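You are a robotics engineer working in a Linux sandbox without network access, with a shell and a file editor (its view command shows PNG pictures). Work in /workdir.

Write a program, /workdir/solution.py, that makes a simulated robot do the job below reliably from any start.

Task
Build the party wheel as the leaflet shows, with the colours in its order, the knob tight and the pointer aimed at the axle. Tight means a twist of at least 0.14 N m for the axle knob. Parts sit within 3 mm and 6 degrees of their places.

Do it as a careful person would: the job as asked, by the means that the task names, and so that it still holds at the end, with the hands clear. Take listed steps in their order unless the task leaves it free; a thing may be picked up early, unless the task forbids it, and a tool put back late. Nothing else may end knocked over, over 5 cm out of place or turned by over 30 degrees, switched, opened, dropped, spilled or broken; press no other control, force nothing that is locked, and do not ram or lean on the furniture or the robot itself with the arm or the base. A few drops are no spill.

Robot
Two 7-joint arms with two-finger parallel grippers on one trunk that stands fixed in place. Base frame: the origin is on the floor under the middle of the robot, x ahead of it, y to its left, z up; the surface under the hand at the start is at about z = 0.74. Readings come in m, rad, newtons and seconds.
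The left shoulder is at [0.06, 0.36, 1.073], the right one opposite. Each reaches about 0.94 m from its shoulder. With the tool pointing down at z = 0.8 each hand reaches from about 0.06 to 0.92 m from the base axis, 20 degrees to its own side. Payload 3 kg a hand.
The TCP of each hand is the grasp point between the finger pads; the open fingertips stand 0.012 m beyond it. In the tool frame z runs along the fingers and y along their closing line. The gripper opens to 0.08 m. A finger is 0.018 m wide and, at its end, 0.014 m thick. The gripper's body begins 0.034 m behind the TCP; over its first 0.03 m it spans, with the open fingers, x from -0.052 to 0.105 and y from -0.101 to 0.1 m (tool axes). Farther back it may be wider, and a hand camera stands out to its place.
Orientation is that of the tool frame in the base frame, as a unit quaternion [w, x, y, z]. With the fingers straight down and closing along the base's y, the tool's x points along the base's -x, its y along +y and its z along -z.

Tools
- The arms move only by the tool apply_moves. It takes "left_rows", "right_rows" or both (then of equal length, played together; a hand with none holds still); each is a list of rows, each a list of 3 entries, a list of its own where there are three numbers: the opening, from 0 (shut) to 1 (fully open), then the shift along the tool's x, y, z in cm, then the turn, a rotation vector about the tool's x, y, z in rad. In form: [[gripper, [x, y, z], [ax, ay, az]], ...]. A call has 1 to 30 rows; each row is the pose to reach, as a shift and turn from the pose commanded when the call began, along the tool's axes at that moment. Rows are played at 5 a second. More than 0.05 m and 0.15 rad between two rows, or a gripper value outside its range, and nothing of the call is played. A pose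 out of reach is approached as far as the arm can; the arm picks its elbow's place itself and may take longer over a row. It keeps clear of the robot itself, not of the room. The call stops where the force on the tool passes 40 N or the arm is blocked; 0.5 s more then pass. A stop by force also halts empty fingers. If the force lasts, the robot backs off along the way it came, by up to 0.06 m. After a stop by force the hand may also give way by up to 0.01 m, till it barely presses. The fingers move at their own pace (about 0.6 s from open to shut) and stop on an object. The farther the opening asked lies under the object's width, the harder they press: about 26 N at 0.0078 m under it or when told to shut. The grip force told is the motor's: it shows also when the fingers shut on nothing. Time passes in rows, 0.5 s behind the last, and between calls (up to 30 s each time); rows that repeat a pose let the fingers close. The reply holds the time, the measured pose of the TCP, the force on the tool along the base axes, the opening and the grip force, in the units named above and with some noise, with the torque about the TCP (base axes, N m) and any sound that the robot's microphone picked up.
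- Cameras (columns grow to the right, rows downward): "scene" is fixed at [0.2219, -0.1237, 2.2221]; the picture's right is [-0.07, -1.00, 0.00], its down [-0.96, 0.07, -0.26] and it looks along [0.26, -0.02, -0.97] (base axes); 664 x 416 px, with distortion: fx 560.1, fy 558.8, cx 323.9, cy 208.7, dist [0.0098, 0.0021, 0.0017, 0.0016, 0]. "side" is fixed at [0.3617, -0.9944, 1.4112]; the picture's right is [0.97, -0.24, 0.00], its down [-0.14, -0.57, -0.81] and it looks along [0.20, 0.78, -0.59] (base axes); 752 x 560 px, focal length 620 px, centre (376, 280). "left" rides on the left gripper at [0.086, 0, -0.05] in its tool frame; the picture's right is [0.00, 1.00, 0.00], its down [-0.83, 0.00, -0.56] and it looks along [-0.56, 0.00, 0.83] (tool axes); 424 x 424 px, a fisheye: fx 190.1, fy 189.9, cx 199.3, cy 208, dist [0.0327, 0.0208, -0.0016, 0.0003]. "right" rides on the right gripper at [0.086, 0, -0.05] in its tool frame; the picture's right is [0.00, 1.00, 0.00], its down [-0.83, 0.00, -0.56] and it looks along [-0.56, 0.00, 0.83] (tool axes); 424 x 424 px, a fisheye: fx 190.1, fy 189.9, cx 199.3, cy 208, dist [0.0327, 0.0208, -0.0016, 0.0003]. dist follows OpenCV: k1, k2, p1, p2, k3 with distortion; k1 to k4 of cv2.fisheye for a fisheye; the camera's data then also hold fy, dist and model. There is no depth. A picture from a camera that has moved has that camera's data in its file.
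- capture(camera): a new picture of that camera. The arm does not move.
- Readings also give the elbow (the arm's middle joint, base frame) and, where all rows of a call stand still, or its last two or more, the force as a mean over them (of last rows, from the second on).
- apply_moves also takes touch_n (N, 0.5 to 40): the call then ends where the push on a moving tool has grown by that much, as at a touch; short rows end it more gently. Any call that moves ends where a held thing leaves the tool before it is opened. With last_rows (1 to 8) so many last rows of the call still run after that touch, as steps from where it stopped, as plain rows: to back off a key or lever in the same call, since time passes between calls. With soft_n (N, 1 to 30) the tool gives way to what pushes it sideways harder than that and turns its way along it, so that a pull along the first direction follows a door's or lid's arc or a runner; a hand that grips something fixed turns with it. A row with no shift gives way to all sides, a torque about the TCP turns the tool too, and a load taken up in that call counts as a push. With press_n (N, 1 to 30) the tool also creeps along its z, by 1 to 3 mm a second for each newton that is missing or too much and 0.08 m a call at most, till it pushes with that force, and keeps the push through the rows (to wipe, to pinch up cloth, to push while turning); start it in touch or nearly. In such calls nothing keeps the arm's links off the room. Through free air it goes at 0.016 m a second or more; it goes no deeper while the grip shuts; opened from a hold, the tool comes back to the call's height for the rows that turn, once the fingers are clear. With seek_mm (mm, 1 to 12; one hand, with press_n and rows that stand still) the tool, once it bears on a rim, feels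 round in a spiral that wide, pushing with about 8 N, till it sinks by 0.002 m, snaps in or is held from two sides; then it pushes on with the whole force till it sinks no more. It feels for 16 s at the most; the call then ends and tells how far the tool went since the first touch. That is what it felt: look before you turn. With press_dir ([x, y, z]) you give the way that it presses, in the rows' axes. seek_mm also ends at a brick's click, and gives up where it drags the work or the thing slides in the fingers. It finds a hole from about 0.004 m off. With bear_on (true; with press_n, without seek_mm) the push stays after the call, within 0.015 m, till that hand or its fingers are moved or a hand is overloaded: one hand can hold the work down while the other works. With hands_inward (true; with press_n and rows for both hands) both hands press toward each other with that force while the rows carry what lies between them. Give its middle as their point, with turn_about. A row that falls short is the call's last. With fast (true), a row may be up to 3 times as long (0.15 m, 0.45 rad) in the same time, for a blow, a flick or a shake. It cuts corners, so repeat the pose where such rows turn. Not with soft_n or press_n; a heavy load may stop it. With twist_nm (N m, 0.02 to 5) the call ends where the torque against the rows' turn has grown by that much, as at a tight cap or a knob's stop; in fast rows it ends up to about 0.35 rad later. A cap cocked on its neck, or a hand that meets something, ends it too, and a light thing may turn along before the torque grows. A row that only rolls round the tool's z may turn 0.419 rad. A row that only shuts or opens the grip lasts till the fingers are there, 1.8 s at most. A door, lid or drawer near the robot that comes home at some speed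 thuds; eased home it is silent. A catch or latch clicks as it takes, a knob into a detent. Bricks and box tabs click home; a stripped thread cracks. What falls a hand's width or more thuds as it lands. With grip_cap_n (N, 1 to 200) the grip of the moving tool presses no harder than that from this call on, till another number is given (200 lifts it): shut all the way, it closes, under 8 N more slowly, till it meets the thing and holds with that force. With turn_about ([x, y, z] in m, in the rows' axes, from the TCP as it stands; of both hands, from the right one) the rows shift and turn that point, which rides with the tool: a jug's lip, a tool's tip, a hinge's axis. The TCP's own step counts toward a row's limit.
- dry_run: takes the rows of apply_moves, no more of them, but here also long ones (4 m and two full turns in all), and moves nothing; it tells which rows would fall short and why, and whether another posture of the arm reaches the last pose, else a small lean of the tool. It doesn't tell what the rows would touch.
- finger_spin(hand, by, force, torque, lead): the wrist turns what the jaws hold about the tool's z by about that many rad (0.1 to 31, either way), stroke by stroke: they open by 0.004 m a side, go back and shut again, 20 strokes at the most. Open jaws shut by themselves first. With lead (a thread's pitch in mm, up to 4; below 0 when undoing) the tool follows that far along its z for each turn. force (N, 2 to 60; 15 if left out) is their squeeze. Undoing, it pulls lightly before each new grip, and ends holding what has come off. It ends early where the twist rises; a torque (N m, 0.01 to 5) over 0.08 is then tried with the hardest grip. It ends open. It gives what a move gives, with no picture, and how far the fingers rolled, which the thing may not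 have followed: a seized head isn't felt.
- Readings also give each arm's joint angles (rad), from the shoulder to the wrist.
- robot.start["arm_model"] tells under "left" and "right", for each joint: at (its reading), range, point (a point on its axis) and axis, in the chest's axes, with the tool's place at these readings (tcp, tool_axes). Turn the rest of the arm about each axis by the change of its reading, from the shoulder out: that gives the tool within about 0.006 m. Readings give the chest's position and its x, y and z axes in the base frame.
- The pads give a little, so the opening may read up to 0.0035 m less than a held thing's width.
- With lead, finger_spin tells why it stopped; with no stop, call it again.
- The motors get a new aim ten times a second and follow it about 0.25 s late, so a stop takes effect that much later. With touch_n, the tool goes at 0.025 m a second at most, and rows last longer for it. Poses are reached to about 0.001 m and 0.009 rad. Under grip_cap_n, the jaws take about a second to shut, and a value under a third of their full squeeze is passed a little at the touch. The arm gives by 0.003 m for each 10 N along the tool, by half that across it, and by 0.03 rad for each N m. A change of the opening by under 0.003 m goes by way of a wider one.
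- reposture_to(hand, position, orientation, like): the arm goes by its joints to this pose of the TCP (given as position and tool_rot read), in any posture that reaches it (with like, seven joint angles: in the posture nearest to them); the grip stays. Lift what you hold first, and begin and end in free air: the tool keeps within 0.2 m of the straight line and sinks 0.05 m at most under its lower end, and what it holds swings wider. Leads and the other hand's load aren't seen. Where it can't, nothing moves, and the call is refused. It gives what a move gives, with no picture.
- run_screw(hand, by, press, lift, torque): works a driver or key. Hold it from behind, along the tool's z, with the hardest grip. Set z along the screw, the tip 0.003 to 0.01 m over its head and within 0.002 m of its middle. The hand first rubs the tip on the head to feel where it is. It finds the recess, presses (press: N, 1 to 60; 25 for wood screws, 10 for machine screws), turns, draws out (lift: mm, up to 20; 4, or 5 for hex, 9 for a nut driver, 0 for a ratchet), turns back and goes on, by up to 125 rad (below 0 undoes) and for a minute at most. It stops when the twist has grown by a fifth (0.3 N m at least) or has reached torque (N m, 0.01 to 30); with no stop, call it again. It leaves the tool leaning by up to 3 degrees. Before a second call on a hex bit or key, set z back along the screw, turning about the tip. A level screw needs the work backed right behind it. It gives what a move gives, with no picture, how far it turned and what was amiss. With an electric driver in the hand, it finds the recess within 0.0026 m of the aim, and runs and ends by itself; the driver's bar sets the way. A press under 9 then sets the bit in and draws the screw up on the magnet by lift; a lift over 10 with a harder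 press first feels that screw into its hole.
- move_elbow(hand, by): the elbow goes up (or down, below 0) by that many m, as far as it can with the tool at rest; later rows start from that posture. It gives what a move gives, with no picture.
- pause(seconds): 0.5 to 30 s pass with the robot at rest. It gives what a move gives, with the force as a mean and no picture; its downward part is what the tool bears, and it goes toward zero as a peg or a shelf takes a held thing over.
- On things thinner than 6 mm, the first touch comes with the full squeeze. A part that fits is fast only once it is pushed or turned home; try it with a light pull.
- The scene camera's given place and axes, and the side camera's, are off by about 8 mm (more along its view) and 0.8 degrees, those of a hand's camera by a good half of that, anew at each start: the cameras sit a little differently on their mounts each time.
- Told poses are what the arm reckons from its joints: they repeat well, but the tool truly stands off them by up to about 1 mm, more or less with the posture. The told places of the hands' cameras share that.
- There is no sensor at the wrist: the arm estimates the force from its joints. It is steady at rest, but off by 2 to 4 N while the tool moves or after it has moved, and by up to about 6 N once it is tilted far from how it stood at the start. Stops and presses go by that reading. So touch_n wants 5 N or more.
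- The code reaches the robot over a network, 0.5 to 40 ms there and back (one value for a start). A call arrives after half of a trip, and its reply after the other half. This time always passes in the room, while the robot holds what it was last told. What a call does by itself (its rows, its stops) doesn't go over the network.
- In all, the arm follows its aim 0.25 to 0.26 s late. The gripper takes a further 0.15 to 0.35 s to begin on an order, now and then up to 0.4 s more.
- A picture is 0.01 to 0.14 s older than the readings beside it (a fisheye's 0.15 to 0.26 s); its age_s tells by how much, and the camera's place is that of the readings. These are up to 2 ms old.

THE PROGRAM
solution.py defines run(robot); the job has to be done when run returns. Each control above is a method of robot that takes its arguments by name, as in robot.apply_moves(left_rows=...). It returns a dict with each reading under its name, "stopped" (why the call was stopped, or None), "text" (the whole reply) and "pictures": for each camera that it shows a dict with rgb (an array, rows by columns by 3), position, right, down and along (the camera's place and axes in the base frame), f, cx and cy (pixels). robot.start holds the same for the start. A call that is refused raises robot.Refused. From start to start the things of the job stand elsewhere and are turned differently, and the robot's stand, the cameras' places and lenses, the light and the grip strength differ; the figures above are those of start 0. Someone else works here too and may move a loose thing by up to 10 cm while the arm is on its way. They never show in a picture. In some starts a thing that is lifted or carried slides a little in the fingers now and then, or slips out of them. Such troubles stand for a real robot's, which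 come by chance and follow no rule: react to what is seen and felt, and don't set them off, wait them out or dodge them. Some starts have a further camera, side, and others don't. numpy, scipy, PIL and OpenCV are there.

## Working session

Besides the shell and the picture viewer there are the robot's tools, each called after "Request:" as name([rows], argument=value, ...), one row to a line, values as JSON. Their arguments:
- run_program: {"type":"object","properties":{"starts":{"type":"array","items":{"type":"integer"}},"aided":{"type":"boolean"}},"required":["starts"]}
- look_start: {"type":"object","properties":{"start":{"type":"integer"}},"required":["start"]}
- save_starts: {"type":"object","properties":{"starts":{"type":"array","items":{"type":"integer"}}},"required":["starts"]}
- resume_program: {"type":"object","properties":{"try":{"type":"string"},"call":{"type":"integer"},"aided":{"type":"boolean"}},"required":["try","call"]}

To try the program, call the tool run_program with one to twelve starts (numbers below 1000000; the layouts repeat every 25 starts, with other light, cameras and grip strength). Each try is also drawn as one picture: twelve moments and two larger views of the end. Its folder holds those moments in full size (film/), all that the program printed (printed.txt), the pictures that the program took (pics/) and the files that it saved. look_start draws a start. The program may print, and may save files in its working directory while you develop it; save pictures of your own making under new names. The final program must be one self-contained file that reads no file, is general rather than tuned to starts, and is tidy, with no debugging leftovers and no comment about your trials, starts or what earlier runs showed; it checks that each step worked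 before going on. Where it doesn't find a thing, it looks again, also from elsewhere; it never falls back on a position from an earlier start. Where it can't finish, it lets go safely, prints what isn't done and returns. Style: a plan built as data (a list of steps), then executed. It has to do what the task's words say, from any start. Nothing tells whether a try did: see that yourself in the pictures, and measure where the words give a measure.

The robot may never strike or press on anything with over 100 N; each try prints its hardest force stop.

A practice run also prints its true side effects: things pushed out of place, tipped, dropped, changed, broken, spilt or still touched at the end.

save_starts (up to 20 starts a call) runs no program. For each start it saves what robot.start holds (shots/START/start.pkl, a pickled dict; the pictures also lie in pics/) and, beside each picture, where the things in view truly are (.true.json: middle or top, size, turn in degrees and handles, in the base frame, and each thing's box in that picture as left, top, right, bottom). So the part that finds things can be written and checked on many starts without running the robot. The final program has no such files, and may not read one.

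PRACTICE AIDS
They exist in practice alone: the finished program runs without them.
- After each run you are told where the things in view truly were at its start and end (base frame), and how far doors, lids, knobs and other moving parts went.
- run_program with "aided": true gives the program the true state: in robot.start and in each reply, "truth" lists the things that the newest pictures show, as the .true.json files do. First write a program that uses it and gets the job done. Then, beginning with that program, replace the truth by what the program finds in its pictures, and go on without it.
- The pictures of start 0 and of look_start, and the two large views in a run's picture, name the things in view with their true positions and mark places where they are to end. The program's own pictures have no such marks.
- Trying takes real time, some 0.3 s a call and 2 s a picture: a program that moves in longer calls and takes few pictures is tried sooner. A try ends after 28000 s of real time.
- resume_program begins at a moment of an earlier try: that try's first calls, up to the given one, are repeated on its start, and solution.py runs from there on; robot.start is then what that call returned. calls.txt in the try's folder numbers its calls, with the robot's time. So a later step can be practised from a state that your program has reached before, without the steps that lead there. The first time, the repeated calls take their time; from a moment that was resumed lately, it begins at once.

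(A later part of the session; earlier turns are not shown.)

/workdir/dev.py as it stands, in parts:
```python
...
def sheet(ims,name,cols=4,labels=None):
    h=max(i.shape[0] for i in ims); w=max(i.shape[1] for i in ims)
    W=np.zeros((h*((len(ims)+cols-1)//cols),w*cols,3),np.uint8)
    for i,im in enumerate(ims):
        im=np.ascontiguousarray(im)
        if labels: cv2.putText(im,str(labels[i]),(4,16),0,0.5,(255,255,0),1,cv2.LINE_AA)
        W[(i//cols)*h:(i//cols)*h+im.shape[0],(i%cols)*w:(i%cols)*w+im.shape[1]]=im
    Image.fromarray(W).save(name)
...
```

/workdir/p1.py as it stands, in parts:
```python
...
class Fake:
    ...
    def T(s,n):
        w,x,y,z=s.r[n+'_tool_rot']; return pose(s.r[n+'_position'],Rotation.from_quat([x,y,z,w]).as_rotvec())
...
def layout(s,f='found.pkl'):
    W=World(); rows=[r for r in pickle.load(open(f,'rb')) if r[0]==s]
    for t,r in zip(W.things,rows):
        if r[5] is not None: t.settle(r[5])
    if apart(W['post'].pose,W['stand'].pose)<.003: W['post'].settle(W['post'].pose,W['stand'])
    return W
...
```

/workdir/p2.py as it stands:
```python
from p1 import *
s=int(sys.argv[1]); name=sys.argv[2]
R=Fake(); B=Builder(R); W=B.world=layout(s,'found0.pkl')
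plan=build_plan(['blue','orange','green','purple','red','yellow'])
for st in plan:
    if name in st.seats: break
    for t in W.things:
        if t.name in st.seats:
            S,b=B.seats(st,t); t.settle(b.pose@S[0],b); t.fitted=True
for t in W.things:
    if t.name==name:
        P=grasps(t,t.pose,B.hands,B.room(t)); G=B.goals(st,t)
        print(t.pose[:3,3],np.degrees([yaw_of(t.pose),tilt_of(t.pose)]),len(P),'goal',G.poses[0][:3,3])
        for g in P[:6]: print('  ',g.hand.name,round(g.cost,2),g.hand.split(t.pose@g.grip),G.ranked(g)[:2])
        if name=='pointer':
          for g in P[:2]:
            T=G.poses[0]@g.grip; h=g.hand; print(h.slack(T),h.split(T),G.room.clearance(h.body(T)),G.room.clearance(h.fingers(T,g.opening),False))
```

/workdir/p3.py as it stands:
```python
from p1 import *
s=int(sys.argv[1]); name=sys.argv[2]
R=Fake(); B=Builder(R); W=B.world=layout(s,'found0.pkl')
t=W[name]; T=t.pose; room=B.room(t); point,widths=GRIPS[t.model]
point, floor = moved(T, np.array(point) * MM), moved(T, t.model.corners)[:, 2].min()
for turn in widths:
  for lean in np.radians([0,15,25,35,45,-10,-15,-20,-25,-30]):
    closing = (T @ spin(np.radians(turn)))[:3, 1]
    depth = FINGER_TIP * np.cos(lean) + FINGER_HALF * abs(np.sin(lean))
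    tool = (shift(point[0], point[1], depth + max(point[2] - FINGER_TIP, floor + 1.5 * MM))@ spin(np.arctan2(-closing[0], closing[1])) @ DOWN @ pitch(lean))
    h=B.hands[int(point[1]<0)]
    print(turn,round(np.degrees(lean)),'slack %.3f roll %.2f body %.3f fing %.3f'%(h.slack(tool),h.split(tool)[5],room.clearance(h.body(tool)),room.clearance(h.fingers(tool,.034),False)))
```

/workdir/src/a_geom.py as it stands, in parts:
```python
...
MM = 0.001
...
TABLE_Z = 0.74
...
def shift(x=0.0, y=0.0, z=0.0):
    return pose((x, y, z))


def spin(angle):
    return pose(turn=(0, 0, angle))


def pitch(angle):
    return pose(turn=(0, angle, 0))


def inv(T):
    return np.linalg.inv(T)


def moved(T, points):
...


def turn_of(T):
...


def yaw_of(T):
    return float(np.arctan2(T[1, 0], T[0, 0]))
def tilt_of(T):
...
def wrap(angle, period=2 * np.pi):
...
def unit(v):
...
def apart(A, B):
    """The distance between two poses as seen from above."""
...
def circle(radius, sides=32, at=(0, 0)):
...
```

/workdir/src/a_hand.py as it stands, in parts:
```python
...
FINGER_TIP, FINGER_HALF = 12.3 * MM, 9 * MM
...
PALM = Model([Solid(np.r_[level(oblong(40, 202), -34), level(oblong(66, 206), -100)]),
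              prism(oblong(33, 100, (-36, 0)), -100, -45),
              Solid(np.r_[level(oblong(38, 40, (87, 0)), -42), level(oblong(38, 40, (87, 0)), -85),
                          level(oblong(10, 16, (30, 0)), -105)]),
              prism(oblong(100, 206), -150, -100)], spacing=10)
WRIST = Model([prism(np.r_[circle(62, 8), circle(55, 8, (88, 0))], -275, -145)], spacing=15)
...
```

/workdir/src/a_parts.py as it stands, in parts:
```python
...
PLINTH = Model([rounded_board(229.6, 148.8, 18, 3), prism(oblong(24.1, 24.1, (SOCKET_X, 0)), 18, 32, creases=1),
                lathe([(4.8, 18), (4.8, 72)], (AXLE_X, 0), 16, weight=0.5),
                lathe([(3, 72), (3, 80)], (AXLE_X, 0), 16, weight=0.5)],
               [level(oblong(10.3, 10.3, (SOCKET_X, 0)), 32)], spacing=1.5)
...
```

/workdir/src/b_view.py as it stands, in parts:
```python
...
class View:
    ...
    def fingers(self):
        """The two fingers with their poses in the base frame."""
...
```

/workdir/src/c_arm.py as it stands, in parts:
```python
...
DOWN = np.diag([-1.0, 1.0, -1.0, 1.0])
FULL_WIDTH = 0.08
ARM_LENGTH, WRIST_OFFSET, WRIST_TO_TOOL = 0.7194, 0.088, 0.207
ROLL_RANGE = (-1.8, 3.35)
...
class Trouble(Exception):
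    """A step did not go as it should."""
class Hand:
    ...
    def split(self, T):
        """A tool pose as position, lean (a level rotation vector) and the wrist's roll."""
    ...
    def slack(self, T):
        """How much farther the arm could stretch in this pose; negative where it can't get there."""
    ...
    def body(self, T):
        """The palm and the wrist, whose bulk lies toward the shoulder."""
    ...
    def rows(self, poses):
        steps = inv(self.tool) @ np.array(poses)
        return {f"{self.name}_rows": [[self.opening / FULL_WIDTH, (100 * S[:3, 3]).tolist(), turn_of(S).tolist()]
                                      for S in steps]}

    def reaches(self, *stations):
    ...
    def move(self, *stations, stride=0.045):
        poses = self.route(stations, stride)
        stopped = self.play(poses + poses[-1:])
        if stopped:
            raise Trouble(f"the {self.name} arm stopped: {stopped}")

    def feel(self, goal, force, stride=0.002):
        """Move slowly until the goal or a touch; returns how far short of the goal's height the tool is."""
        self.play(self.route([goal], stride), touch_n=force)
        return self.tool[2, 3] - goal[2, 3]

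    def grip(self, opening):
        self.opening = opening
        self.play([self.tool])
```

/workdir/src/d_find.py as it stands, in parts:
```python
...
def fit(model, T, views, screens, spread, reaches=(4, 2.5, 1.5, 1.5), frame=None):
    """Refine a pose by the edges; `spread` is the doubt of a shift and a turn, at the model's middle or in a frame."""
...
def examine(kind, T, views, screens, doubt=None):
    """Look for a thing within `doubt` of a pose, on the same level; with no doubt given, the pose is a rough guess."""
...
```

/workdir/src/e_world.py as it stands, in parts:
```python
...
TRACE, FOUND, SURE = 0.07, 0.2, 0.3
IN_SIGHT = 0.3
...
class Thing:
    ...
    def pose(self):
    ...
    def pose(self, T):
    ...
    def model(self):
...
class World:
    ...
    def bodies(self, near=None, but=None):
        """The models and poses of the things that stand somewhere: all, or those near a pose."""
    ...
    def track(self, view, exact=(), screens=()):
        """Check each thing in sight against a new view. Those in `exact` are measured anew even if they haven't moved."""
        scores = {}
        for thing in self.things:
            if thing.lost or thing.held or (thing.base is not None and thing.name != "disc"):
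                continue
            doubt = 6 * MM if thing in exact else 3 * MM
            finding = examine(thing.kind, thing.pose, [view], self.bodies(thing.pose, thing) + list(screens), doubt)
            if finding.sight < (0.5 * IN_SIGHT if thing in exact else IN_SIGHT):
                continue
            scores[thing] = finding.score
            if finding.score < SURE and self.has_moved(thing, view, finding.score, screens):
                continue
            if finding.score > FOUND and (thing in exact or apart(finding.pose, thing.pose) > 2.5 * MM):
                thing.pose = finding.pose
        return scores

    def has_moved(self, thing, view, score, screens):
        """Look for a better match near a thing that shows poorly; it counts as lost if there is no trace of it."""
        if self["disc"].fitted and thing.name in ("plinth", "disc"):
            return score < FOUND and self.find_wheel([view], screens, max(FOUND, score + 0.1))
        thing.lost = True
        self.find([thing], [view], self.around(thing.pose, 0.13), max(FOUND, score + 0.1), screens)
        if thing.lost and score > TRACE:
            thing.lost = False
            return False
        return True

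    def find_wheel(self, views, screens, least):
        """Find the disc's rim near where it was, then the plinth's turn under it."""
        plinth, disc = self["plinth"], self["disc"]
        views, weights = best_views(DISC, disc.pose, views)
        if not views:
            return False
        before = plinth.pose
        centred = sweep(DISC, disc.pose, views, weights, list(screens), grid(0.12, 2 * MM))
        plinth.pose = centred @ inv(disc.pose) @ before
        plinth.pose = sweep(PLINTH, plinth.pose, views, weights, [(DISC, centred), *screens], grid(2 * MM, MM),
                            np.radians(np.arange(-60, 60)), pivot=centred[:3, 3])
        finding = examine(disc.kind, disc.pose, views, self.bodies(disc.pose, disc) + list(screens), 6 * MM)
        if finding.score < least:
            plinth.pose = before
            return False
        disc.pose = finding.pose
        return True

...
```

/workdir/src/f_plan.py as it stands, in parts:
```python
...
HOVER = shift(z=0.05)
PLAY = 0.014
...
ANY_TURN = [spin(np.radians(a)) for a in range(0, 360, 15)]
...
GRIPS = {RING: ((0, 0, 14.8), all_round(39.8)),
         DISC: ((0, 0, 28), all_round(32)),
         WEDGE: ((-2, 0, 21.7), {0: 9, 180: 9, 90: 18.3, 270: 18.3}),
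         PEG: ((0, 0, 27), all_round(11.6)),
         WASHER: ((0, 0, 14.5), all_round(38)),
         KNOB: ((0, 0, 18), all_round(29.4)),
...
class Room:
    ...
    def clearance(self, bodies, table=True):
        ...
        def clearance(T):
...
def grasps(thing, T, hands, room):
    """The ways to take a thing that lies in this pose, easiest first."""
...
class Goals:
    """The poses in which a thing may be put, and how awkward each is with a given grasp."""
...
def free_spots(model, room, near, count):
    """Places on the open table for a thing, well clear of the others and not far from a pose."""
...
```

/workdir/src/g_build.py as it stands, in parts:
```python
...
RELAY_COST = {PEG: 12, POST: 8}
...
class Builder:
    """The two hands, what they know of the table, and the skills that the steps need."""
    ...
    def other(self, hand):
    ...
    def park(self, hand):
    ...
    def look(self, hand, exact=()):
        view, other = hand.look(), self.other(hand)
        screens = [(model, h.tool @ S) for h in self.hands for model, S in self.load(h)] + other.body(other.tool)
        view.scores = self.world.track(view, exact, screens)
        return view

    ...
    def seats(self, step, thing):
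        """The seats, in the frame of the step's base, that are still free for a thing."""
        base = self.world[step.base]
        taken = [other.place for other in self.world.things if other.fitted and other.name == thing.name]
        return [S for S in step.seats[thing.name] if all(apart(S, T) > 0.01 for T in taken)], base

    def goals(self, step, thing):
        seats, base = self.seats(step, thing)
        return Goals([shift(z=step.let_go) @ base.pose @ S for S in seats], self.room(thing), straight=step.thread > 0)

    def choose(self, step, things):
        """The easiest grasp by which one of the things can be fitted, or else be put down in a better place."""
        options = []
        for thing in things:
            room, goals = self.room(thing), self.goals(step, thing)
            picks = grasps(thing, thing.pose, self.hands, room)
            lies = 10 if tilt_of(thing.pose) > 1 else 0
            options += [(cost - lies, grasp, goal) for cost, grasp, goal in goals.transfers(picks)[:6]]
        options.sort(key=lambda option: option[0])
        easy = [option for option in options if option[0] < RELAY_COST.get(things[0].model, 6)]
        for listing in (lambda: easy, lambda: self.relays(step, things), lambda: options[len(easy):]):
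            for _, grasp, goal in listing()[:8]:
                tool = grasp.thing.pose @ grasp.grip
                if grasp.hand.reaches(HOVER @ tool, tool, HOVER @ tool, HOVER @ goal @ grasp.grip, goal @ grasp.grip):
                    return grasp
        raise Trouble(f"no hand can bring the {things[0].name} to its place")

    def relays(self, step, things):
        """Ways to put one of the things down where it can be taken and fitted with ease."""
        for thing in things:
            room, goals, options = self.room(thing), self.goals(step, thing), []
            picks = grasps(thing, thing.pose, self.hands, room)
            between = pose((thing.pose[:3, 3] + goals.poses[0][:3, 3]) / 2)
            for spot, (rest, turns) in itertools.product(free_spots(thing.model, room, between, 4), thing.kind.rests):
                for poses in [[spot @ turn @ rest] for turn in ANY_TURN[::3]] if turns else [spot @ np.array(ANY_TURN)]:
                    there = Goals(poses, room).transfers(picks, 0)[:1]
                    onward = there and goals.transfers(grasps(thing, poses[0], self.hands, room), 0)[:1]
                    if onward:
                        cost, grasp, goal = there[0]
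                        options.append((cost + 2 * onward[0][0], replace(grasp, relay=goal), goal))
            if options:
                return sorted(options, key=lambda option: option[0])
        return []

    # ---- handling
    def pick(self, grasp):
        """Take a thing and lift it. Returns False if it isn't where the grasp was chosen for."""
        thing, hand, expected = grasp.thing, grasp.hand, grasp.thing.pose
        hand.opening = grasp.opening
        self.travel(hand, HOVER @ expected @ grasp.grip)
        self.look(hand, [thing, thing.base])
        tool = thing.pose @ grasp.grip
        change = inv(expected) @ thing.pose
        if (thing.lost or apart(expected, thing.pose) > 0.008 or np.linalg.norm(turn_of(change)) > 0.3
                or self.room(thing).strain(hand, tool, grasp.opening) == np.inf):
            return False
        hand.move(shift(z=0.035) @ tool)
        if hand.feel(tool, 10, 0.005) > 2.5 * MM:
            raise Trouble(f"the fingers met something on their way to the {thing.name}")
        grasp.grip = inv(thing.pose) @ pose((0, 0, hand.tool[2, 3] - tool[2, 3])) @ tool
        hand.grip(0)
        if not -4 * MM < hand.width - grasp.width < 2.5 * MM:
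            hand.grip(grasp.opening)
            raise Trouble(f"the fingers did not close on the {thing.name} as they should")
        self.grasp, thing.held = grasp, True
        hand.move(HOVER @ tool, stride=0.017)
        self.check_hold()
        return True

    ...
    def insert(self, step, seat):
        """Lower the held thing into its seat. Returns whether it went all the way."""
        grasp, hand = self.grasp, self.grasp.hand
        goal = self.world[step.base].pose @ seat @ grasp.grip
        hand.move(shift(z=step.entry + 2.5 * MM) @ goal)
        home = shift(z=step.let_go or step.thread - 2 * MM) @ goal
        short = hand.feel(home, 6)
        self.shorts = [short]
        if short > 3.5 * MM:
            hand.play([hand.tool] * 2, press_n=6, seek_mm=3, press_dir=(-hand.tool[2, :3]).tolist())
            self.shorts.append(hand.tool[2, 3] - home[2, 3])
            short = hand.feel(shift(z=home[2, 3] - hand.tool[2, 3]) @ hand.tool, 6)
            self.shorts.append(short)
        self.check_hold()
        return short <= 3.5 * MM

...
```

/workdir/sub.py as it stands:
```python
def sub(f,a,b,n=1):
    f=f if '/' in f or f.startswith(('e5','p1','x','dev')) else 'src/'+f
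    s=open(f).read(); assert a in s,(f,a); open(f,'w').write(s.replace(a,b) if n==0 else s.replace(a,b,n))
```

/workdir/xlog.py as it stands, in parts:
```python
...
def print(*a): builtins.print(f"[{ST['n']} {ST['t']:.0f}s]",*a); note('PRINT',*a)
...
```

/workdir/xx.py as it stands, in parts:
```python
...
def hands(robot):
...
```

```bash
cd /workdir && export OMP_NUM_THREADS=1; python - <<'EOF'
from sub import sub
sub('c_arm.py','''        steps = inv(self.tool) @ np.array(poses)
        return {f"{self.name}_rows": [[self.opening / FULL_WIDTH, (100 * S[:3, 3]).tolist(), turn_of(S).tolist()]
                                      for S in steps]}
''','''        """Poses as rows from where the tool stands; the turns run on past half a circle."""
        rows, last = [], np.zeros(3)
        for step in inv(self.tool) @ np.array(poses):
            turn = turn_of(step)
            last = min(turn, turn - 2 * np.pi * unit(turn), key=lambda t: np.linalg.norm(t - last))
            rows.append([self.opening / FULL_WIDTH, (100 * step[:3, 3]).tolist(), last.tolist()])
        return {f"{self.name}_rows": rows}
''')
sub('c_arm.py','''            raise Trouble(f"the {self.name} arm stopped: {stopped}")
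''','''            raise Trouble(f"the {self.name} arm stopped: {stopped}")
        miss = inv(self.tool) @ poses[-1]
        if np.linalg.norm(miss[:3, 3]) > 0.012 or np.linalg.norm(turn_of(miss)) > 0.08:
            raise Trouble(f"the {self.name} arm fell short")

    def aim(self, goal):
        """Go to a near pose as exactly as the arm can."""
        for _ in range(3):
            self.move(goal, stride=0.02)
            if apart(self.tool, goal) < 0.35 * MM:
                break
''')
sub('g_build.py','''        options = []
        for thing in things:
            room, goals = self.room(thing), self.goals(step, thing)
            picks = grasps(thing, thing.pose, self.hands, room)
            lies = 10 if tilt_of(thing.pose) > 1 else 0
            options += [(cost - lies, grasp, goal) for cost, grasp, goal in goals.transfers(picks)[:6]]
        options.sort(key=lambda option: option[0])
        easy = [option for option in options if option[0] < RELAY_COST.get(things[0].model, 6)]
        for listing in (lambda: easy, lambda: self.relays(step, things), lambda: options[len(easy):]):
            for _, grasp, goal in listing()[:8]:
                tool = grasp.thing.pose @ grasp.grip
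                if grasp.hand.reaches(HOVER @ tool, tool, HOVER @ tool, HOVER @ goal @ grasp.grip, goal @ grasp.grip):
                    return grasp
        raise Trouble(f"no hand can bring the {things[0].name} to its place")

    def relays(self, step, things):
        """Ways to put one of the things down where it can be taken and fitted with ease."""
        for thing in things:
            room, goals, options = self.room(thing), self.goals(step, thing), []
            picks = grasps(thing, thing.pose, self.hands, room)
            between = pose((thing.pose[:3, 3] + goals.poses[0][:3, 3]) / 2)
            for spot, (rest, turns) in itertools.product(free_spots(thing.model, room, between, 4), thing.kind.rests):
                for poses in [[spot @ turn @ rest] for turn in ANY_TURN[::3]] if turns else [spot @ np.array(ANY_TURN)]:
                    there = Goals(poses, room).transfers(picks, 0)[:1]
                    onward = there and goals.transfers(grasps(thing, poses[0], self.hands, room), 0)[:1]
                    if onward:
                        cost, grasp, goal = there[0]
                        options.append((cost + 2 * onward[0][0], replace(grasp, relay=goal), goal))
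            if options:
                return sorted(options, key=lambda option: option[0])
        return []
''','''        base = self.world[step.base]
        things = sorted(things, key=lambda thing: apart(thing.pose, base.pose) - (tilt_of(thing.pose) > 1))
        easy = RELAY_COST.get(things[0].model, 6)
        for listing, limit in ((self.transfers, easy), (self.relays, np.inf), (self.transfers, np.inf)):
            for thing in things:
                for cost, grasp, goal in listing(step, thing)[:8]:
                    if cost < limit and self.can_carry(grasp, goal):
                        return grasp
        raise Trouble(f"no hand can bring the {things[0].name} to its place")

    def can_carry(self, grasp, goal):
        start, end = grasp.thing.pose @ grasp.grip, goal @ grasp.grip
        self.park(self.other(grasp.hand))
        return grasp.hand.reaches(HOVER @ start, start, HOVER @ start, HOVER @ end, end)

    def transfers(self, step, thing):
        """Ways to bring a thing straight to a seat."""
        return self.goals(step, thing).transfers(grasps(thing, thing.pose, self.hands, self.room(thing)))

    def relays(self, step, thing):
        """Ways to put a thing down where it can be taken and fitted with ease."""
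        room, goals, options = self.room(thing), self.goals(step, thing), []
        picks = grasps(thing, thing.pose, self.hands, room)
        between = pose((thing.pose[:3, 3] + goals.poses[0][:3, 3]) / 2)
        for spot, (rest, turns) in itertools.product(free_spots(thing.model, room, between, 4), thing.kind.rests):
            for poses in [[spot @ turn @ rest] for turn in ANY_TURN[::3]] if turns else [spot @ np.array(ANY_TURN)]:
                there = Goals(poses, room).transfers(picks, 0)[:1]
                onward = there and goals.transfers(grasps(thing, poses[0], self.hands, room), 0)[:1]
                if onward:
                    cost, grasp, goal = there[0]
                    options.append((cost + 2 * onward[0][0], replace(grasp, relay=goal), goal))
        return sorted(options, key=lambda option: option[0])
''')
sub('g_build.py',"hand.move(shift(z=step.entry + 2.5 * MM) @ goal)","hand.aim(shift(z=step.entry + 2.5 * MM) @ goal)")
sub('g_build.py',"hand.move(shift(z=0.035) @ tool)","hand.move(shift(z=0.035) @ tool)")
sub('e_world.py','''        scores = {}
        for thing in self.things:
            if thing.lost or thing.held or (thing.base is not None and thing.name != "disc"):
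                continue
''','''        if self["disc"].fitted:
            self.track_wheel(view, list(screens))
        for thing in self.things:
            if thing.lost or thing.held or thing.base is not None or (thing.name == "plinth" and self["disc"].fitted):
                continue
''')
sub('e_world.py',"            scores[thing] = finding.score\n","")
sub('e_world.py',"        return scores\n",'''
    def track_wheel(self, view, screens):
        """Measure the disc on its axle, and then the plinth's turn round that axle."""
        plinth, disc = self["plinth"], self["disc"]
        finding = examine(disc.kind, disc.pose, [view], self.bodies(disc.pose, disc) + screens, 5 * MM)
        if finding.sight < IN_SIGHT or (finding.score < SURE and self.find_wheel([view], screens, finding.score + 0.1)):
            return
        if finding.score > FOUND:
            plinth.pose = pose((finding.pose - disc.pose)[:3, 3]) @ plinth.pose
            plinth.pose = fit(PLINTH, plinth.pose, [view], self.bodies(plinth.pose, plinth) + screens,
                              (0.3 * MM, 0.3 * MM, 0, 0, 0, 0.01), frame=finding.pose)[0]
            disc.pose = finding.pose
''')
sub('e_world.py','''        if self["disc"].fitted and thing.name in ("plinth", "disc"):
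            return score < FOUND and self.find_wheel([view], screens, max(FOUND, score + 0.1))
''','')
sub('e_world.py',"if finding.score < least:\n            plinth","if finding.score < max(least, FOUND):\n            plinth")
sub('g_build.py',"view.scores = self.world.track","self.world.track")
EOF
timeout 560 python p1.py
```

```text
101 sim 370 cpu 18 peg:r+25/1.5 peg:l+15/1.5 poin:r-26/3.8R
100 sim 384 cpu 25 peg:l+15/1.6 peg:l-0/0.3RL peg:r-15/1.0L wash:r+15/1.0 post:r+15/1.1 poin:r+15/1.6
102 sim 332 cpu 14 peg:l+15/1.5 peg:l+15/1.1 poin:r+15/1.2
103 sim 362 cpu 19 ring:l+35/3.8 gree:r+15/1.7R peg:l+15/0.6 poin:r+25/2.9
104 sim 348 cpu 20 peg:l+15/0.9 peg:l+25/1.9
pointer onto the post: no hand can bring the pointer to its place
pointer onto the post: no hand can bring the pointer to its place
pointer onto the post: no hand can bring the pointer to its place
pointer onto the post: no hand can bring the pointer to its place
pointer onto the post: no hand can bring the pointer to its place
pointer onto the post: no hand can bring the pointer to its place
pointer onto the post: no hand can bring the pointer to its place
pointer onto the post: no hand can bring the pointer to its place
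pointer onto the post: no hand can bring the pointer to its place
105 sim 330 cpu 16 ring:l+35/2.6 yell:r+0/1.5 peg:l+15/1.3 wash:l+15/1.7 FAILED no hand can bring the pointer to its place
106 sim 348 cpu 20 peg:l+25/2.1
107 sim 373 cpu 19 peg:r+15/1.3 peg:l+15/1.1
wedges into the disc: no hand can bring the green wedge to its place
wedges into the disc: no hand can bring the green wedge to its place
wedges into the disc: no hand can bring the green wedge to its place
wedges into the disc: no hand can bring the green wedge to its place
wedges into the disc: no hand can bring the green wedge to its place
wedges into the disc: no hand can bring the green wedge to its place
wedges into the disc: no hand can bring the green wedge to its place
wedges into the disc: no hand can bring the green wedge to its place
wedges into the disc: no hand can bring the green wedge to its place
wedges into the disc: no hand can bring the green wedge to its place
wedges into the disc: no hand can bring the green wedge to its place
wedges into the disc: no hand can bring the green wedge to its place
wedges into the disc: no hand can bring the green wedge to its place
wedges into the disc: no hand can bring the green wedge to its place
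108 sim 161 cpu 7 ring:r+15/0.9 FAILED no hand can bring the green wedge to its place
109 sim 378 cpu 18 gree:r+0/1.9 red:r-15/1.5R peg:l+25/2.2 peg:l+25/2.2 peg:l+25/1.9 wash:r+15/1.1 post:r+15/1.1
110 sim 350 cpu 19 purp:r+15/1.0 peg:r+15/1.0 peg:l+35/3.1
pointer onto the post: no hand can bring the pointer to its place
pointer onto the post: no hand can bring the pointer to its place
pointer onto the post: no hand can bring the pointer to its place
pointer onto the post: no hand can bring the pointer to its place
pointer onto the post: no hand can bring the pointer to its place
pointer onto the post: no hand can bring the pointer to its place
pointer onto the post: no hand can bring the pointer to its place
pointer onto the post: no hand can bring the pointer to its place
pointer onto the post: no hand can bring the pointer to its place
111 sim 342 cpu 19 red:r+15/1.6R peg:l+15/1.2 FAILED no hand can bring the pointer to its place
pegs into the rim: no hand can bring the peg to its place
pegs into the rim: no hand can bring the peg to its place
pegs into the rim: no hand can bring the peg to its place
pegs into the rim: no hand can bring the peg to its place
pegs into the rim: no hand can bring the peg to its place
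pegs into the rim: no hand can bring the peg to its place
pegs into the rim: no hand can bring the peg to its place
pegs into the rim: no hand can bring the peg to its place
pegs into the rim: no hand can bring the peg to its place
pegs into the rim: no hand can bring the peg to its place
pegs into the rim: no hand can bring the peg to its place
pegs into the rim: no hand can bring the peg to its place
pegs into the rim: no hand can bring the peg to its place
pegs into the rim: no hand can bring the peg to its place
112 sim 248 cpu 20 peg:l+25/2.2 FAILED no hand can bring the peg to its place
113 sim 353 cpu 18 peg:l-15/0.9L peg:r+25/1.7
114 sim 372 cpu 23 ring:l+25/1.9 yell:r+0/0.1R gree:r+0/0.2R peg:l+15/0.9 knob:l+0/1.7
115 sim 351 cpu 17 ring:l+35/3.3 peg:l+25/1.4 knob:r+0/2.2 post:r+15/2.0
116 sim 348 cpu 17 peg:r+25/1.7 peg:l+35/2.1 peg:l+15/1.9
117 sim 368 cpu 16 ring:r+25/1.5 peg:l+15/1.1 peg:l+25/1.5 peg:r+35/3.4 wash:r+25/2.5
pointer onto the post: no hand can bring the pointer to its place
pointer onto the post: no hand can bring the pointer to its place
pointer onto the post: no hand can bring the pointer to its place
pointer onto the post: no hand can bring the pointer to its place
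pointer onto the post: no hand can bring the pointer to its place
pointer onto the post: no hand can bring the pointer to its place
pointer onto the post: no hand can bring the pointer to its place
pointer onto the post: no hand can bring the pointer to its place
pointer onto the post: no hand can bring the pointer to its place
118 sim 372 cpu 22 ring:l+25/2.8 purp:r+25/2.2 blue:r+0/0.3R peg:r-15/2.0L(5s) peg:r+15/1.1 peg:l+15/1.8 peg:l+15/0.6 peg:l+15/0.7 FAILED no hand can bring the pointer to its place
119 sim 360 cpu 20 blue:r+0/1.5 peg:r+15/1.3 poin:r-15/1.2
120 sim 353 cpu 15 peg:l+25/1.5 peg:l+15/1.1 poin:r+0/1.6
121 sim 397 cpu 19 ring:l+35/4.2 blue:r+0/1.5 peg:l+35/3.6 knob:r+15/1.8R post:r-26/2.3R
122 sim 366 cpu 19 ring:r+25/3.1 peg:l+25/2.3 poin:r-26/3.2R
ring onto the axle: no hand can bring the ring to its place
ring onto the axle: no hand can bring the ring to its place
ring onto the axle: no hand can bring the ring to its place
ring onto the axle: no hand can bring the ring to its place
ring onto the axle: no hand can bring the ring to its place
ring onto the axle: no hand can bring the ring to its place
ring onto the axle: no hand can bring the ring to its place
ring onto the axle: no hand can bring the ring to its place
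ring onto the axle: no hand can bring the ring to its place
124 sim 0 cpu 4 FAILED no hand can bring the ring to its place
pointer onto the post: no hand can bring the pointer to its place
pointer onto the post: no hand can bring the pointer to its place
pointer onto the post: no hand can bring the pointer to its place
pointer onto the post: no hand can bring the pointer to its place
pointer onto the post: no hand can bring the pointer to its place
pointer onto the post: no hand can bring the pointer to its place
pointer onto the post: no hand can bring the pointer to its place
pointer onto the post: no hand can bring the pointer to its place
pointer onto the post: no hand can bring the pointer to its place
123 sim 339 cpu 16 peg:r+15/1.0 peg:r+25/2.1 peg:l+25/2.1 wash:r+15/0.9 FAILED no hand can bring the pointer to its place
```

```bash
cd /workdir && export OMP_NUM_THREADS=1; sed -i "s/layout(s,'found0.pkl')/layout(s)/" p2.py p3.py; cat > p4.py <<'EOF'
from p1 import *
ims=[];lab=[]
for s,name in [(105,'pointer'),(108,'green wedge'),(111,'pointer'),(112,'peg'),(118,'pointer'),(123,'pointer'),(124,'ring'),(124,'red wedge')]:
    R=Fake(); B=Builder(R); W=B.world=layout(s); im=np.full((440,440,3),255,np.uint8)
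    c=[t for t in W.things if t.name==name]
    t=min(c,key=lambda t:len(grasps(t,t.pose,B.hands,B.room(t)))) if len(c)>1 else c[0]
    o=t.pose[:2,3]
    px=lambda P:(np.c_[220-(P[:,1]-o[1])*800,220-(P[:,0]-o[0])*800]).astype(np.int32)
    for u in W.things:
        for so in u.model.solids: cv2.polylines(im,[cv2.convexHull(px(moved(u.pose,so.corners)))],True,(255,0,0) if u is t else (0,0,0),1,cv2.LINE_AA)
    for h in B.hands: cv2.line(im,(220,220),tuple(px(h.shoulder[None])[0]),(0,150,255),1)
    ims.append(im); lab.append('')
    cv2.putText(im,f'{s} {name} {o.round(3)}',(4,16),0,0.5,(0,0,255),1)
    print(s,name,o,np.degrees(yaw_of(t.pose)).round(),'in leaflet frame',(inv(W['leaflet'].pose)@t.pose)[:2,3],'leaflet',W['leaflet'].pose[:2,3],np.degrees(yaw_of(W['leaflet'].pose)).round(), len(grasps(t,t.pose,B.hands,B.room(t))))
sheet(ims,'v/p4.png',4)
EOF
python p4.py
```

```text
105 pointer [ 0.922 -0.359] -168.0 in leaflet frame [ 0.065 -0.287] leaflet [ 0.883 -0.067] -5.0 0
108 green wedge [ 0.898 -0.491] -46.0 in leaflet frame [ 0.037 -0.289] leaflet [ 0.883 -0.201] -5.0 0
111 pointer [ 0.9   -0.247] -13.0 in leaflet frame [ 0.041 -0.27 ] leaflet [0.857 0.023] 1.0 0
112 peg [0.934 0.282] 0.0 in leaflet frame [0.079 0.283] leaflet [0.843 0.002] -2.0 0
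118 pointer [ 0.852 -0.384] -88.0 in leaflet frame [-0.049 -0.221] leaflet [ 0.906 -0.165] -1.0 0
123 pointer [ 0.879 -0.48 ] 62.0 in leaflet frame [-0.06  -0.313] leaflet [ 0.928 -0.165] 2.0 0
124 ring [0.921 0.181] 0.0 in leaflet frame [0.072 0.265] leaflet [ 0.833 -0.08 ] -3.0 0
124 red wedge [ 0.941 -0.351] 86.0 in leaflet frame [ 0.123 -0.265] leaflet [ 0.833 -0.08 ] -3.0 0
```

View /workdir/v/p4.png

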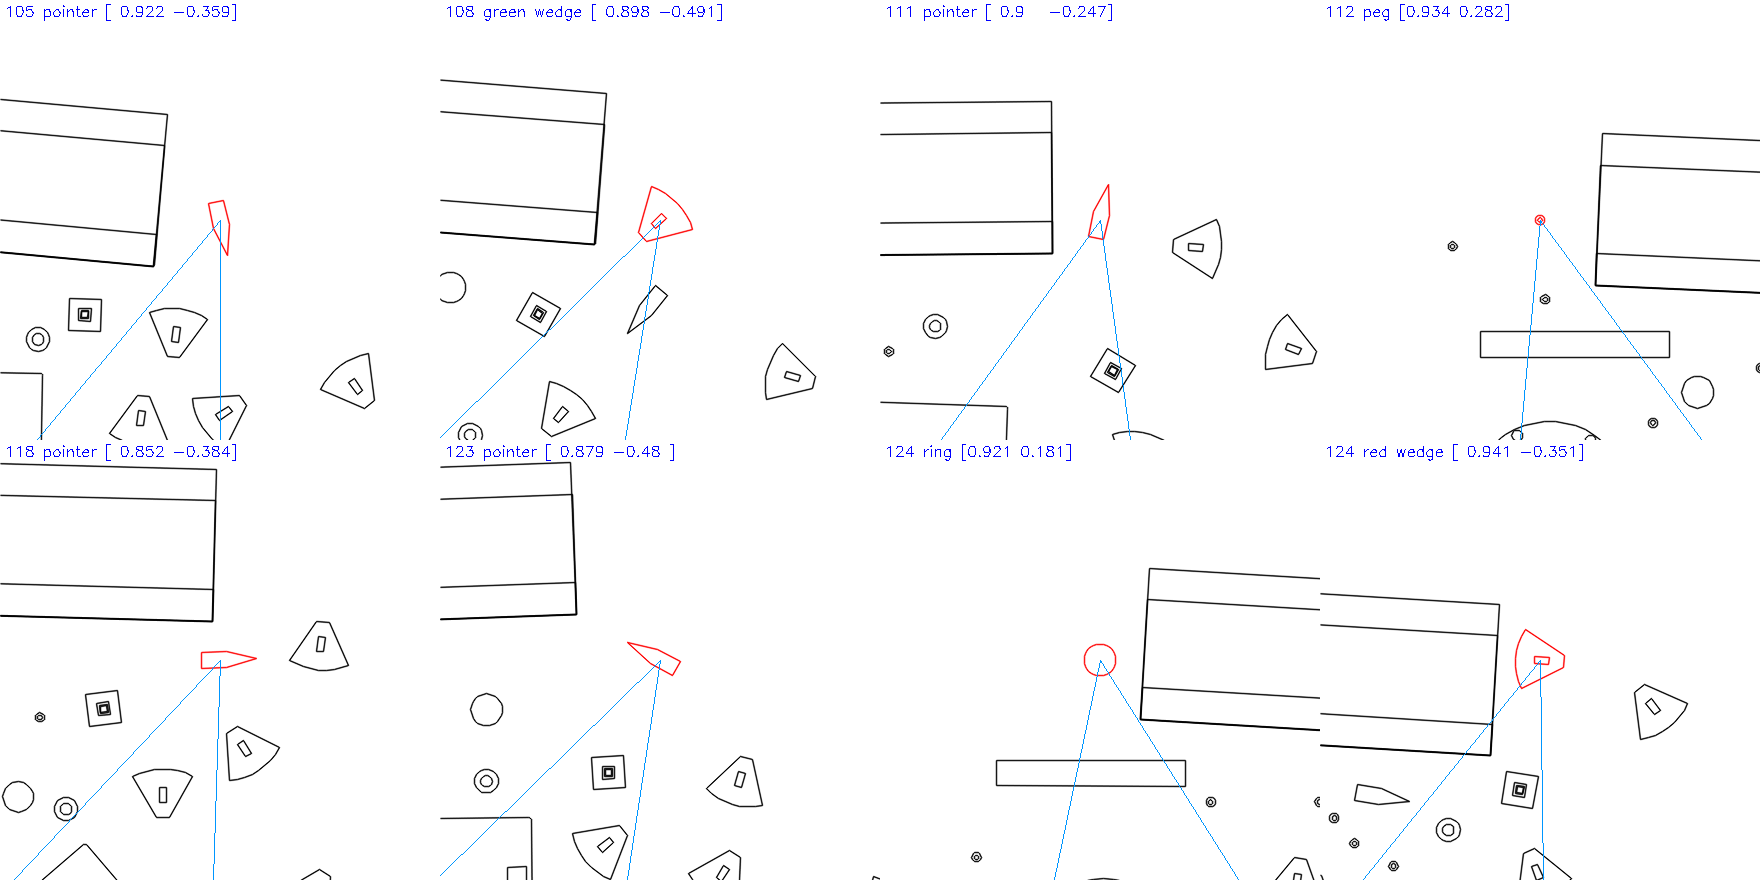

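```bash
cd /workdir && export OMP_NUM_THREADS=1; cat > p5.py <<'EOF'
from p1 import *
def one(a):
    s,name=a
    R=Fake(); B=Builder(R); W=B.world=layout(s)
    c=[t for t in W.things if t.name==name]; t=max(c,key=lambda t:t.pose[0,3]); T=t.pose; room=B.room(t)
    point,widths=GRIPS[t.model]; point=moved(T,np.array(point)*MM); h=B.hands[int(point[1]<0)]; out=[]
    w=min(widths.values())*MM
    for yaw in range(0,360,5):
      skew=min((wrap(yaw-np.degrees(yaw_of(T))-k,360) for k in widths),key=abs) if len(widths)<6 else 0
      for lean in range(-30,61,5):
        for side in (0,-5,5,-10,10,-15,15,-20,20,-30,30):
            O=spin(np.radians(yaw))@DOWN@pose(turn=(np.radians(side),0,0))@pitch(np.radians(lean))
            low=min(moved(F,m.corners)[:,2].min() for m,F in h.fingers(O,w+PLAY))
            tool=shift(point[0],point[1],max(point[2]-FINGER_TIP,TABLE_Z+1.5*MM)-low)@O
            sl=h.slack(tool); r=h.split(tool)[5]
            if sl<0.005 or not ROLL_RANGE[0]<r<ROLL_RANGE[1]: continue
            b=room.clearance(h.body(tool))
            if b>3*MM: out.append((abs(side),round(abs(skew)),side,lean,round(np.degrees(r)),round(sl*1e3),round(b*1e3)))
    txt=f'{s} {name} {len(out)}\n'
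    for sd in (0,5,10,15,20,30):
        o=[x for x in out if x[0]==sd]
        if o: txt+=f'   side {sd}: n {len(o)} least skew {min(o,key=lambda x:(x[1],-min(x[5],x[6])))[1:]} roomiest {max([x for x in o if x[1]<50] or o,key=lambda x:min(x[5],x[6]))[1:]}\n'
    print(txt,end='',flush=True)
from multiprocessing import Pool
Pool(2).map(one,[(105,'pointer'),(108,'green wedge'),(111,'pointer'),(112,'peg'),(118,'pointer'),(123,'pointer'),(124,'ring'),(124,'red wedge')],1)
EOF
python p5.py
```

```text
105 pointer 179
   side 5: n 1 least skew (2, 5, 50, 188, 27, 4) roomiest (2, 5, 50, 188, 27, 4)
   side 10: n 8 least skew (2, 10, 45, 186, 27, 6) roomiest (3, 10, 40, 191, 21, 9)
   side 15: n 26 least skew (2, 15, 40, 184, 22, 8) roomiest (3, 15, 40, 189, 19, 12)
   side 20: n 38 least skew (2, 20, 35, 184, 14, 8) roomiest (48, 20, -25, 64, 13, 13)
   side 30: n 106 least skew (38, 30, -15, 54, 20, 4) roomiest (48, 30, -10, 63, 18, 5)
108 green wedge 598
   side 0: n 23 least skew (4, 0, -30, 49, 5, 8) roomiest (24, 0, -25, 29, 14, 14)
   side 5: n 53 least skew (1, 5, -30, 55, 10, 8) roomiest (39, 5, 45, 192, 42, 17)
   side 10: n 70 least skew (1, 10, -25, 56, 15, 19) roomiest (39, 10, 40, 190, 38, 21)
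   side 15: n 96 least skew (1, 15, -20, 56, 20, 20) roomiest (39, 15, 35, 189, 29, 21)
   side 20: n 186 least skew (1, 20, -20, 57, 28, 20) roomiest (6, 20, -20, 62, 27, 21)
   side 30: n 170 least skew (1, 30, -10, 57, 32, 10) roomiest (16, 30, 0, 69, 28, 12)
112 peg 13
   side 10: n 1 least skew (0, -10, 50, 190, 16, 4) roomiest (0, -10, 50, 190, 16, 4)
   side 15: n 4 least skew (0, -15, 45, 189, 11, 6) roomiest (0, -15, 45, 189, 11, 6)
   side 20: n 5 least skew (0, -20, -30, 50, 9, 7) roomiest (0, -20, -30, 50, 9, 7)
   side 30: n 3 least skew (0, -30, 10, 112, 6, 4) roomiest (0, -30, 10, 112, 6, 4)
111 pointer 288
   side 0: n 4 least skew (33, 0, -25, 12, 17, 4) roomiest (48, 0, -25, 27, 12, 5)
   side 5: n 17 least skew (23, 5, 30, 181, 27, 3) roomiest (33, 5, 30, 191, 24, 9)
   side 10: n 24 least skew (18, 10, 30, 175, 29, 3) roomiest (33, 10, 30, 190, 22, 13)
   side 15: n 50 least skew (18, -15, -30, -7, 29, 4) roomiest (33, 15, 30, 188, 20, 17)
   side 20: n 96 least skew (13, -20, -30, -13, 32, 4) roomiest (28, -20, -25, 3, 12, 11)
   side 30: n 97 least skew (37, 30, -5, 124, 12, 6) roomiest (47, 30, 0, 112, 25, 8)
118 pointer 2686
   side 0: n 290 least skew (7, 0, 20, -93, 6, 8) roomiest (47, 0, -15, 47, 37, 19)
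   side 5: n 528 least skew (2, -5, 30, -87, 8, 7) roomiest (27, 5, -15, 67, 38, 24)
   side 10: n 509 least skew (2, 10, -25, 94, 27, 4) roomiest (27, 10, -15, 68, 51, 28)
   side 15: n 603 least skew (2, 15, 40, 86, 30, 6) roomiest (32, 15, -5, 62, 54, 27)
   side 20: n 556 least skew (2, 20, 15, 89, 62, 10) roomiest (37, 20, 0, 57, 56, 22)
   side 30: n 200 least skew (2, 30, 10, 89, 83, 4) roomiest (42, 30, 0, 52, 69, 8)
123 pointer 2171
   side 0: n 137 least skew (12, 0, -25, 58, 7, 10) roomiest (47, 0, -20, 23, 24, 20)
   side 5: n 314 least skew (2, 5, -25, 69, 8, 11) roomiest (47, 5, -20, 24, 30, 21)
   side 10: n 395 least skew (2, 10, -20, 70, 18, 22) roomiest (42, 10, -15, 30, 25, 30)
   side 15: n 535 least skew (2, 15, -15, 70, 28, 23) roomiest (47, 15, -15, 25, 29, 25)
   side 20: n 559 least skew (2, 20, -10, 70, 35, 19) roomiest (38, 20, 0, 108, 28, 22)
   side 30: n 231 least skew (2, 30, -15, 72, 55, 3) roomiest (42, 30, 0, 28, 9, 8)
124 ring 17
   side 10: n 1 least skew (0, -10, 50, 189, 12, 4) roomiest (0, -10, 50, 189, 12, 4)
   side 15: n 4 least skew (0, -15, 45, 187, 9, 5) roomiest (0, -15, 45, 187, 9, 5)
   side 20: n 2 least skew (0, -20, 45, 185, 8, 6) roomiest (0, -20, 45, 185, 8, 6)
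   side 30: n 10 least skew (0, -30, -20, 74, 7, 7) roomiest (0, -30, -20, 74, 7, 7)
124 red wedge 2
   side 30: n 2 least skew (16, 30, -25, 76, 5, 4) roomiest (21, 30, -25, 71, 7, 4)
```

```bash
cd /workdir && export OMP_NUM_THREADS=1; cat > p5.py <<'EOF'
from p1 import *
def q7(h,T):
    back=(h.shoulder-(T[:3,3]-WRIST_TO_TOOL*T[:3,2]))@T[:3,:3]
    return np.radians(45)+wrap(-h.side*np.arctan2(back[1],back[0])-np.radians(45))
def body(h,T):
    back=(h.shoulder-(T[:3,3]-WRIST_TO_TOOL*T[:3,2]))@T[:3,:3]
    return [(PALM,T),(WRIST,T@spin(np.arctan2(back[1],back[0])))]
def one(a):
    s,name=a
    R=Fake(); B=Builder(R); W=B.world=layout(s)
    c=[t for t in W.things if t.name==name]; t=max(c,key=lambda t:t.pose[0,3]); T=t.pose; room=B.room(t)
    point,widths=GRIPS[t.model]; point=moved(T,np.array(point)*MM); h=B.hands[int(point[1]<0)]; out=[]
    w=min(widths.values())*MM
    for yaw in range(0,360,5):
      skew=min((wrap(yaw-np.degrees(yaw_of(T))-k,360) for k in widths),key=abs) if len(widths)<6 else 0
      for lean in range(-30,61,5):
        for side,off in itertools.product((0,-10,10,-20,20),(0,-1,1)):
            O=spin(np.radians(yaw))@DOWN@pose(turn=(np.radians(side),0,0))@pitch(np.radians(lean))
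            low=min(moved(F,m.corners)[:,2].min() for m,F in h.fingers(O,w+PLAY))
            if side and off: continue
            tool=shift(point[0],point[1],max(point[2]-FINGER_TIP,TABLE_Z+1.5*MM)-low)@O@shift(y=off*((0.08-w)/2-.005))
            sl=h.slack(tool); r=q7(h,tool)
            if sl<0.005 or not -115<np.degrees(r)<205: continue
            b=room.clearance(body(h,tool))
            if b>3*MM: out.append(((abs(side),abs(off)),round(abs(skew)),side,lean,round(np.degrees(r)),round(np.degrees(h.split(tool)[5])),round(sl*1e3),round(b*1e3)))
    txt=f'{s} {name} {len(out)}\n'
    for sd in sorted({x[0] for x in out}):
        o=[x for x in out if x[0]==sd]
        if o: txt+=f'   side,off {sd}: n {len(o)} least skew {min(o,key=lambda x:(x[1],-min(x[6],x[7])))[1:]} roomiest {max([x for x in o if x[1]<50] or o,key=lambda x:min(x[6],x[7]))[1:]}\n'
    print(txt,end='',flush=True)
from multiprocessing import Pool
print('skew side lean q7 roll slack body')
Pool(2).map(one,[(105,'pointer'),(108,'green wedge'),(111,'pointer'),(112,'peg'),(118,'pointer'),(123,'pointer'),(124,'ring'),(124,'red wedge')],1)
EOF
python p5.py
```

```text
skew side lean q7 roll slack body
105 pointer 88
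   side,off (0, 0): n 5 least skew (23, 0, 50, -113, 215, 19, 6) roomiest (28, 0, 45, -114, 220, 12, 12)
   side,off (0, 1): n 24 least skew (2, 0, 45, 205, 192, 22, 6) roomiest (33, 0, 45, -110, 224, 25, 12)
   side,off (10, 0): n 14 least skew (2, 10, 40, 203, 186, 23, 4) roomiest (28, -10, 45, -110, 224, 22, 9)
   side,off (20, 0): n 45 least skew (2, 20, 35, 204, 184, 14, 8) roomiest (48, 20, -25, 75, 64, 13, 13)
108 green wedge 469
   side,off (0, 0): n 40 least skew (1, 0, 45, -101, -126, 10, 9) roomiest (24, 0, -25, 37, 29, 14, 14)
   side,off (0, 1): n 121 least skew (1, 0, -25, 64, 53, 19, 18) roomiest (4, 0, -25, 58, 47, 22, 18)
   side,off (10, 0): n 102 least skew (1, 10, -25, 66, 56, 15, 19) roomiest (9, 10, -25, 54, 46, 21, 19)
   side,off (20, 0): n 206 least skew (1, 20, -20, 61, 57, 28, 20) roomiest (6, 20, -20, 68, 62, 27, 21)
111 pointer 183
   side,off (0, 0): n 15 least skew (33, 0, 25, 196, 192, 17, 5) roomiest (38, 0, 25, 203, 197, 16, 9)
   side,off (0, 1): n 36 least skew (28, 0, 30, 193, 189, 23, 4) roomiest (38, 0, -25, 25, 19, 8, 9)
   side,off (10, 0): n 29 least skew (23, 10, 30, 189, 180, 27, 6) roomiest (33, 10, 30, 202, 190, 22, 13)
   side,off (20, 0): n 103 least skew (13, -20, -30, 0, -13, 32, 4) roomiest (28, -20, -25, 17, 3, 12, 11)
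112 peg 24
   side,off (0, 0): n 5 least skew (0, 0, 50, -115, 215, 7, 8) roomiest (0, 0, 50, -115, 215, 7, 8)
   side,off (0, 1): n 7 least skew (0, 0, 45, 204, 192, 9, 6) roomiest (0, 0, 45, 204, 192, 9, 6)
   side,off (10, 0): n 7 least skew (0, 10, 50, -111, 220, 14, 11) roomiest (0, 10, 50, -111, 220, 14, 11)
   side,off (20, 0): n 5 least skew (0, -20, -30, 59, 50, 9, 7) roomiest (0, -20, -30, 59, 50, 9, 7)
123 pointer 1626
   side,off (0, 0): n 171 least skew (7, 0, 45, -93, -117, 10, 12) roomiest (22, 0, 35, -114, -132, 28, 24)
   side,off (0, 1): n 388 least skew (2, 0, 25, -101, -112, 18, 17) roomiest (47, 0, -15, 25, 22, 23, 30)
   side,off (10, 0): n 457 least skew (2, -10, 30, -94, -109, 22, 24) roomiest (47, -10, 20, 204, 205, 35, 29)
   side,off (20, 0): n 610 least skew (2, 20, -10, 72, 70, 35, 19) roomiest (38, 20, 0, 112, 108, 28, 22)
124 ring 2
   side,off (0, 1): n 1 least skew (0, 0, 50, -111, 217, 9, 3) roomiest (0, 0, 50, -111, 217, 9, 3)
   side,off (20, 0): n 1 least skew (0, 20, 45, -90, -118, 6, 4) roomiest (0, 20, 45, -90, -118, 6, 4)
118 pointer 2188
   side,off (0, 0): n 352 least skew (7, 0, 20, -85, -93, 6, 8) roomiest (27, 0, 20, -104, -113, 28, 28)
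   side,off (0, 1): n 625 least skew (2, 0, 35, -75, -88, 14, 9) roomiest (32, 0, -10, 65, 61, 43, 25)
   side,off (10, 0): n 592 least skew (2, 10, -25, 106, 94, 27, 4) roomiest (27, 10, -15, 74, 68, 51, 28)
   side,off (20, 0): n 619 least skew (2, 20, 15, 79, 89, 62, 10) roomiest (37, 20, 0, 50, 57, 56, 22)
124 red wedge 1
   side,off (20, 0): n 1 least skew (36, -20, 50, -87, -121, 8, 4) roomiest (36, -20, 50, -87, -121, 8, 4)
```

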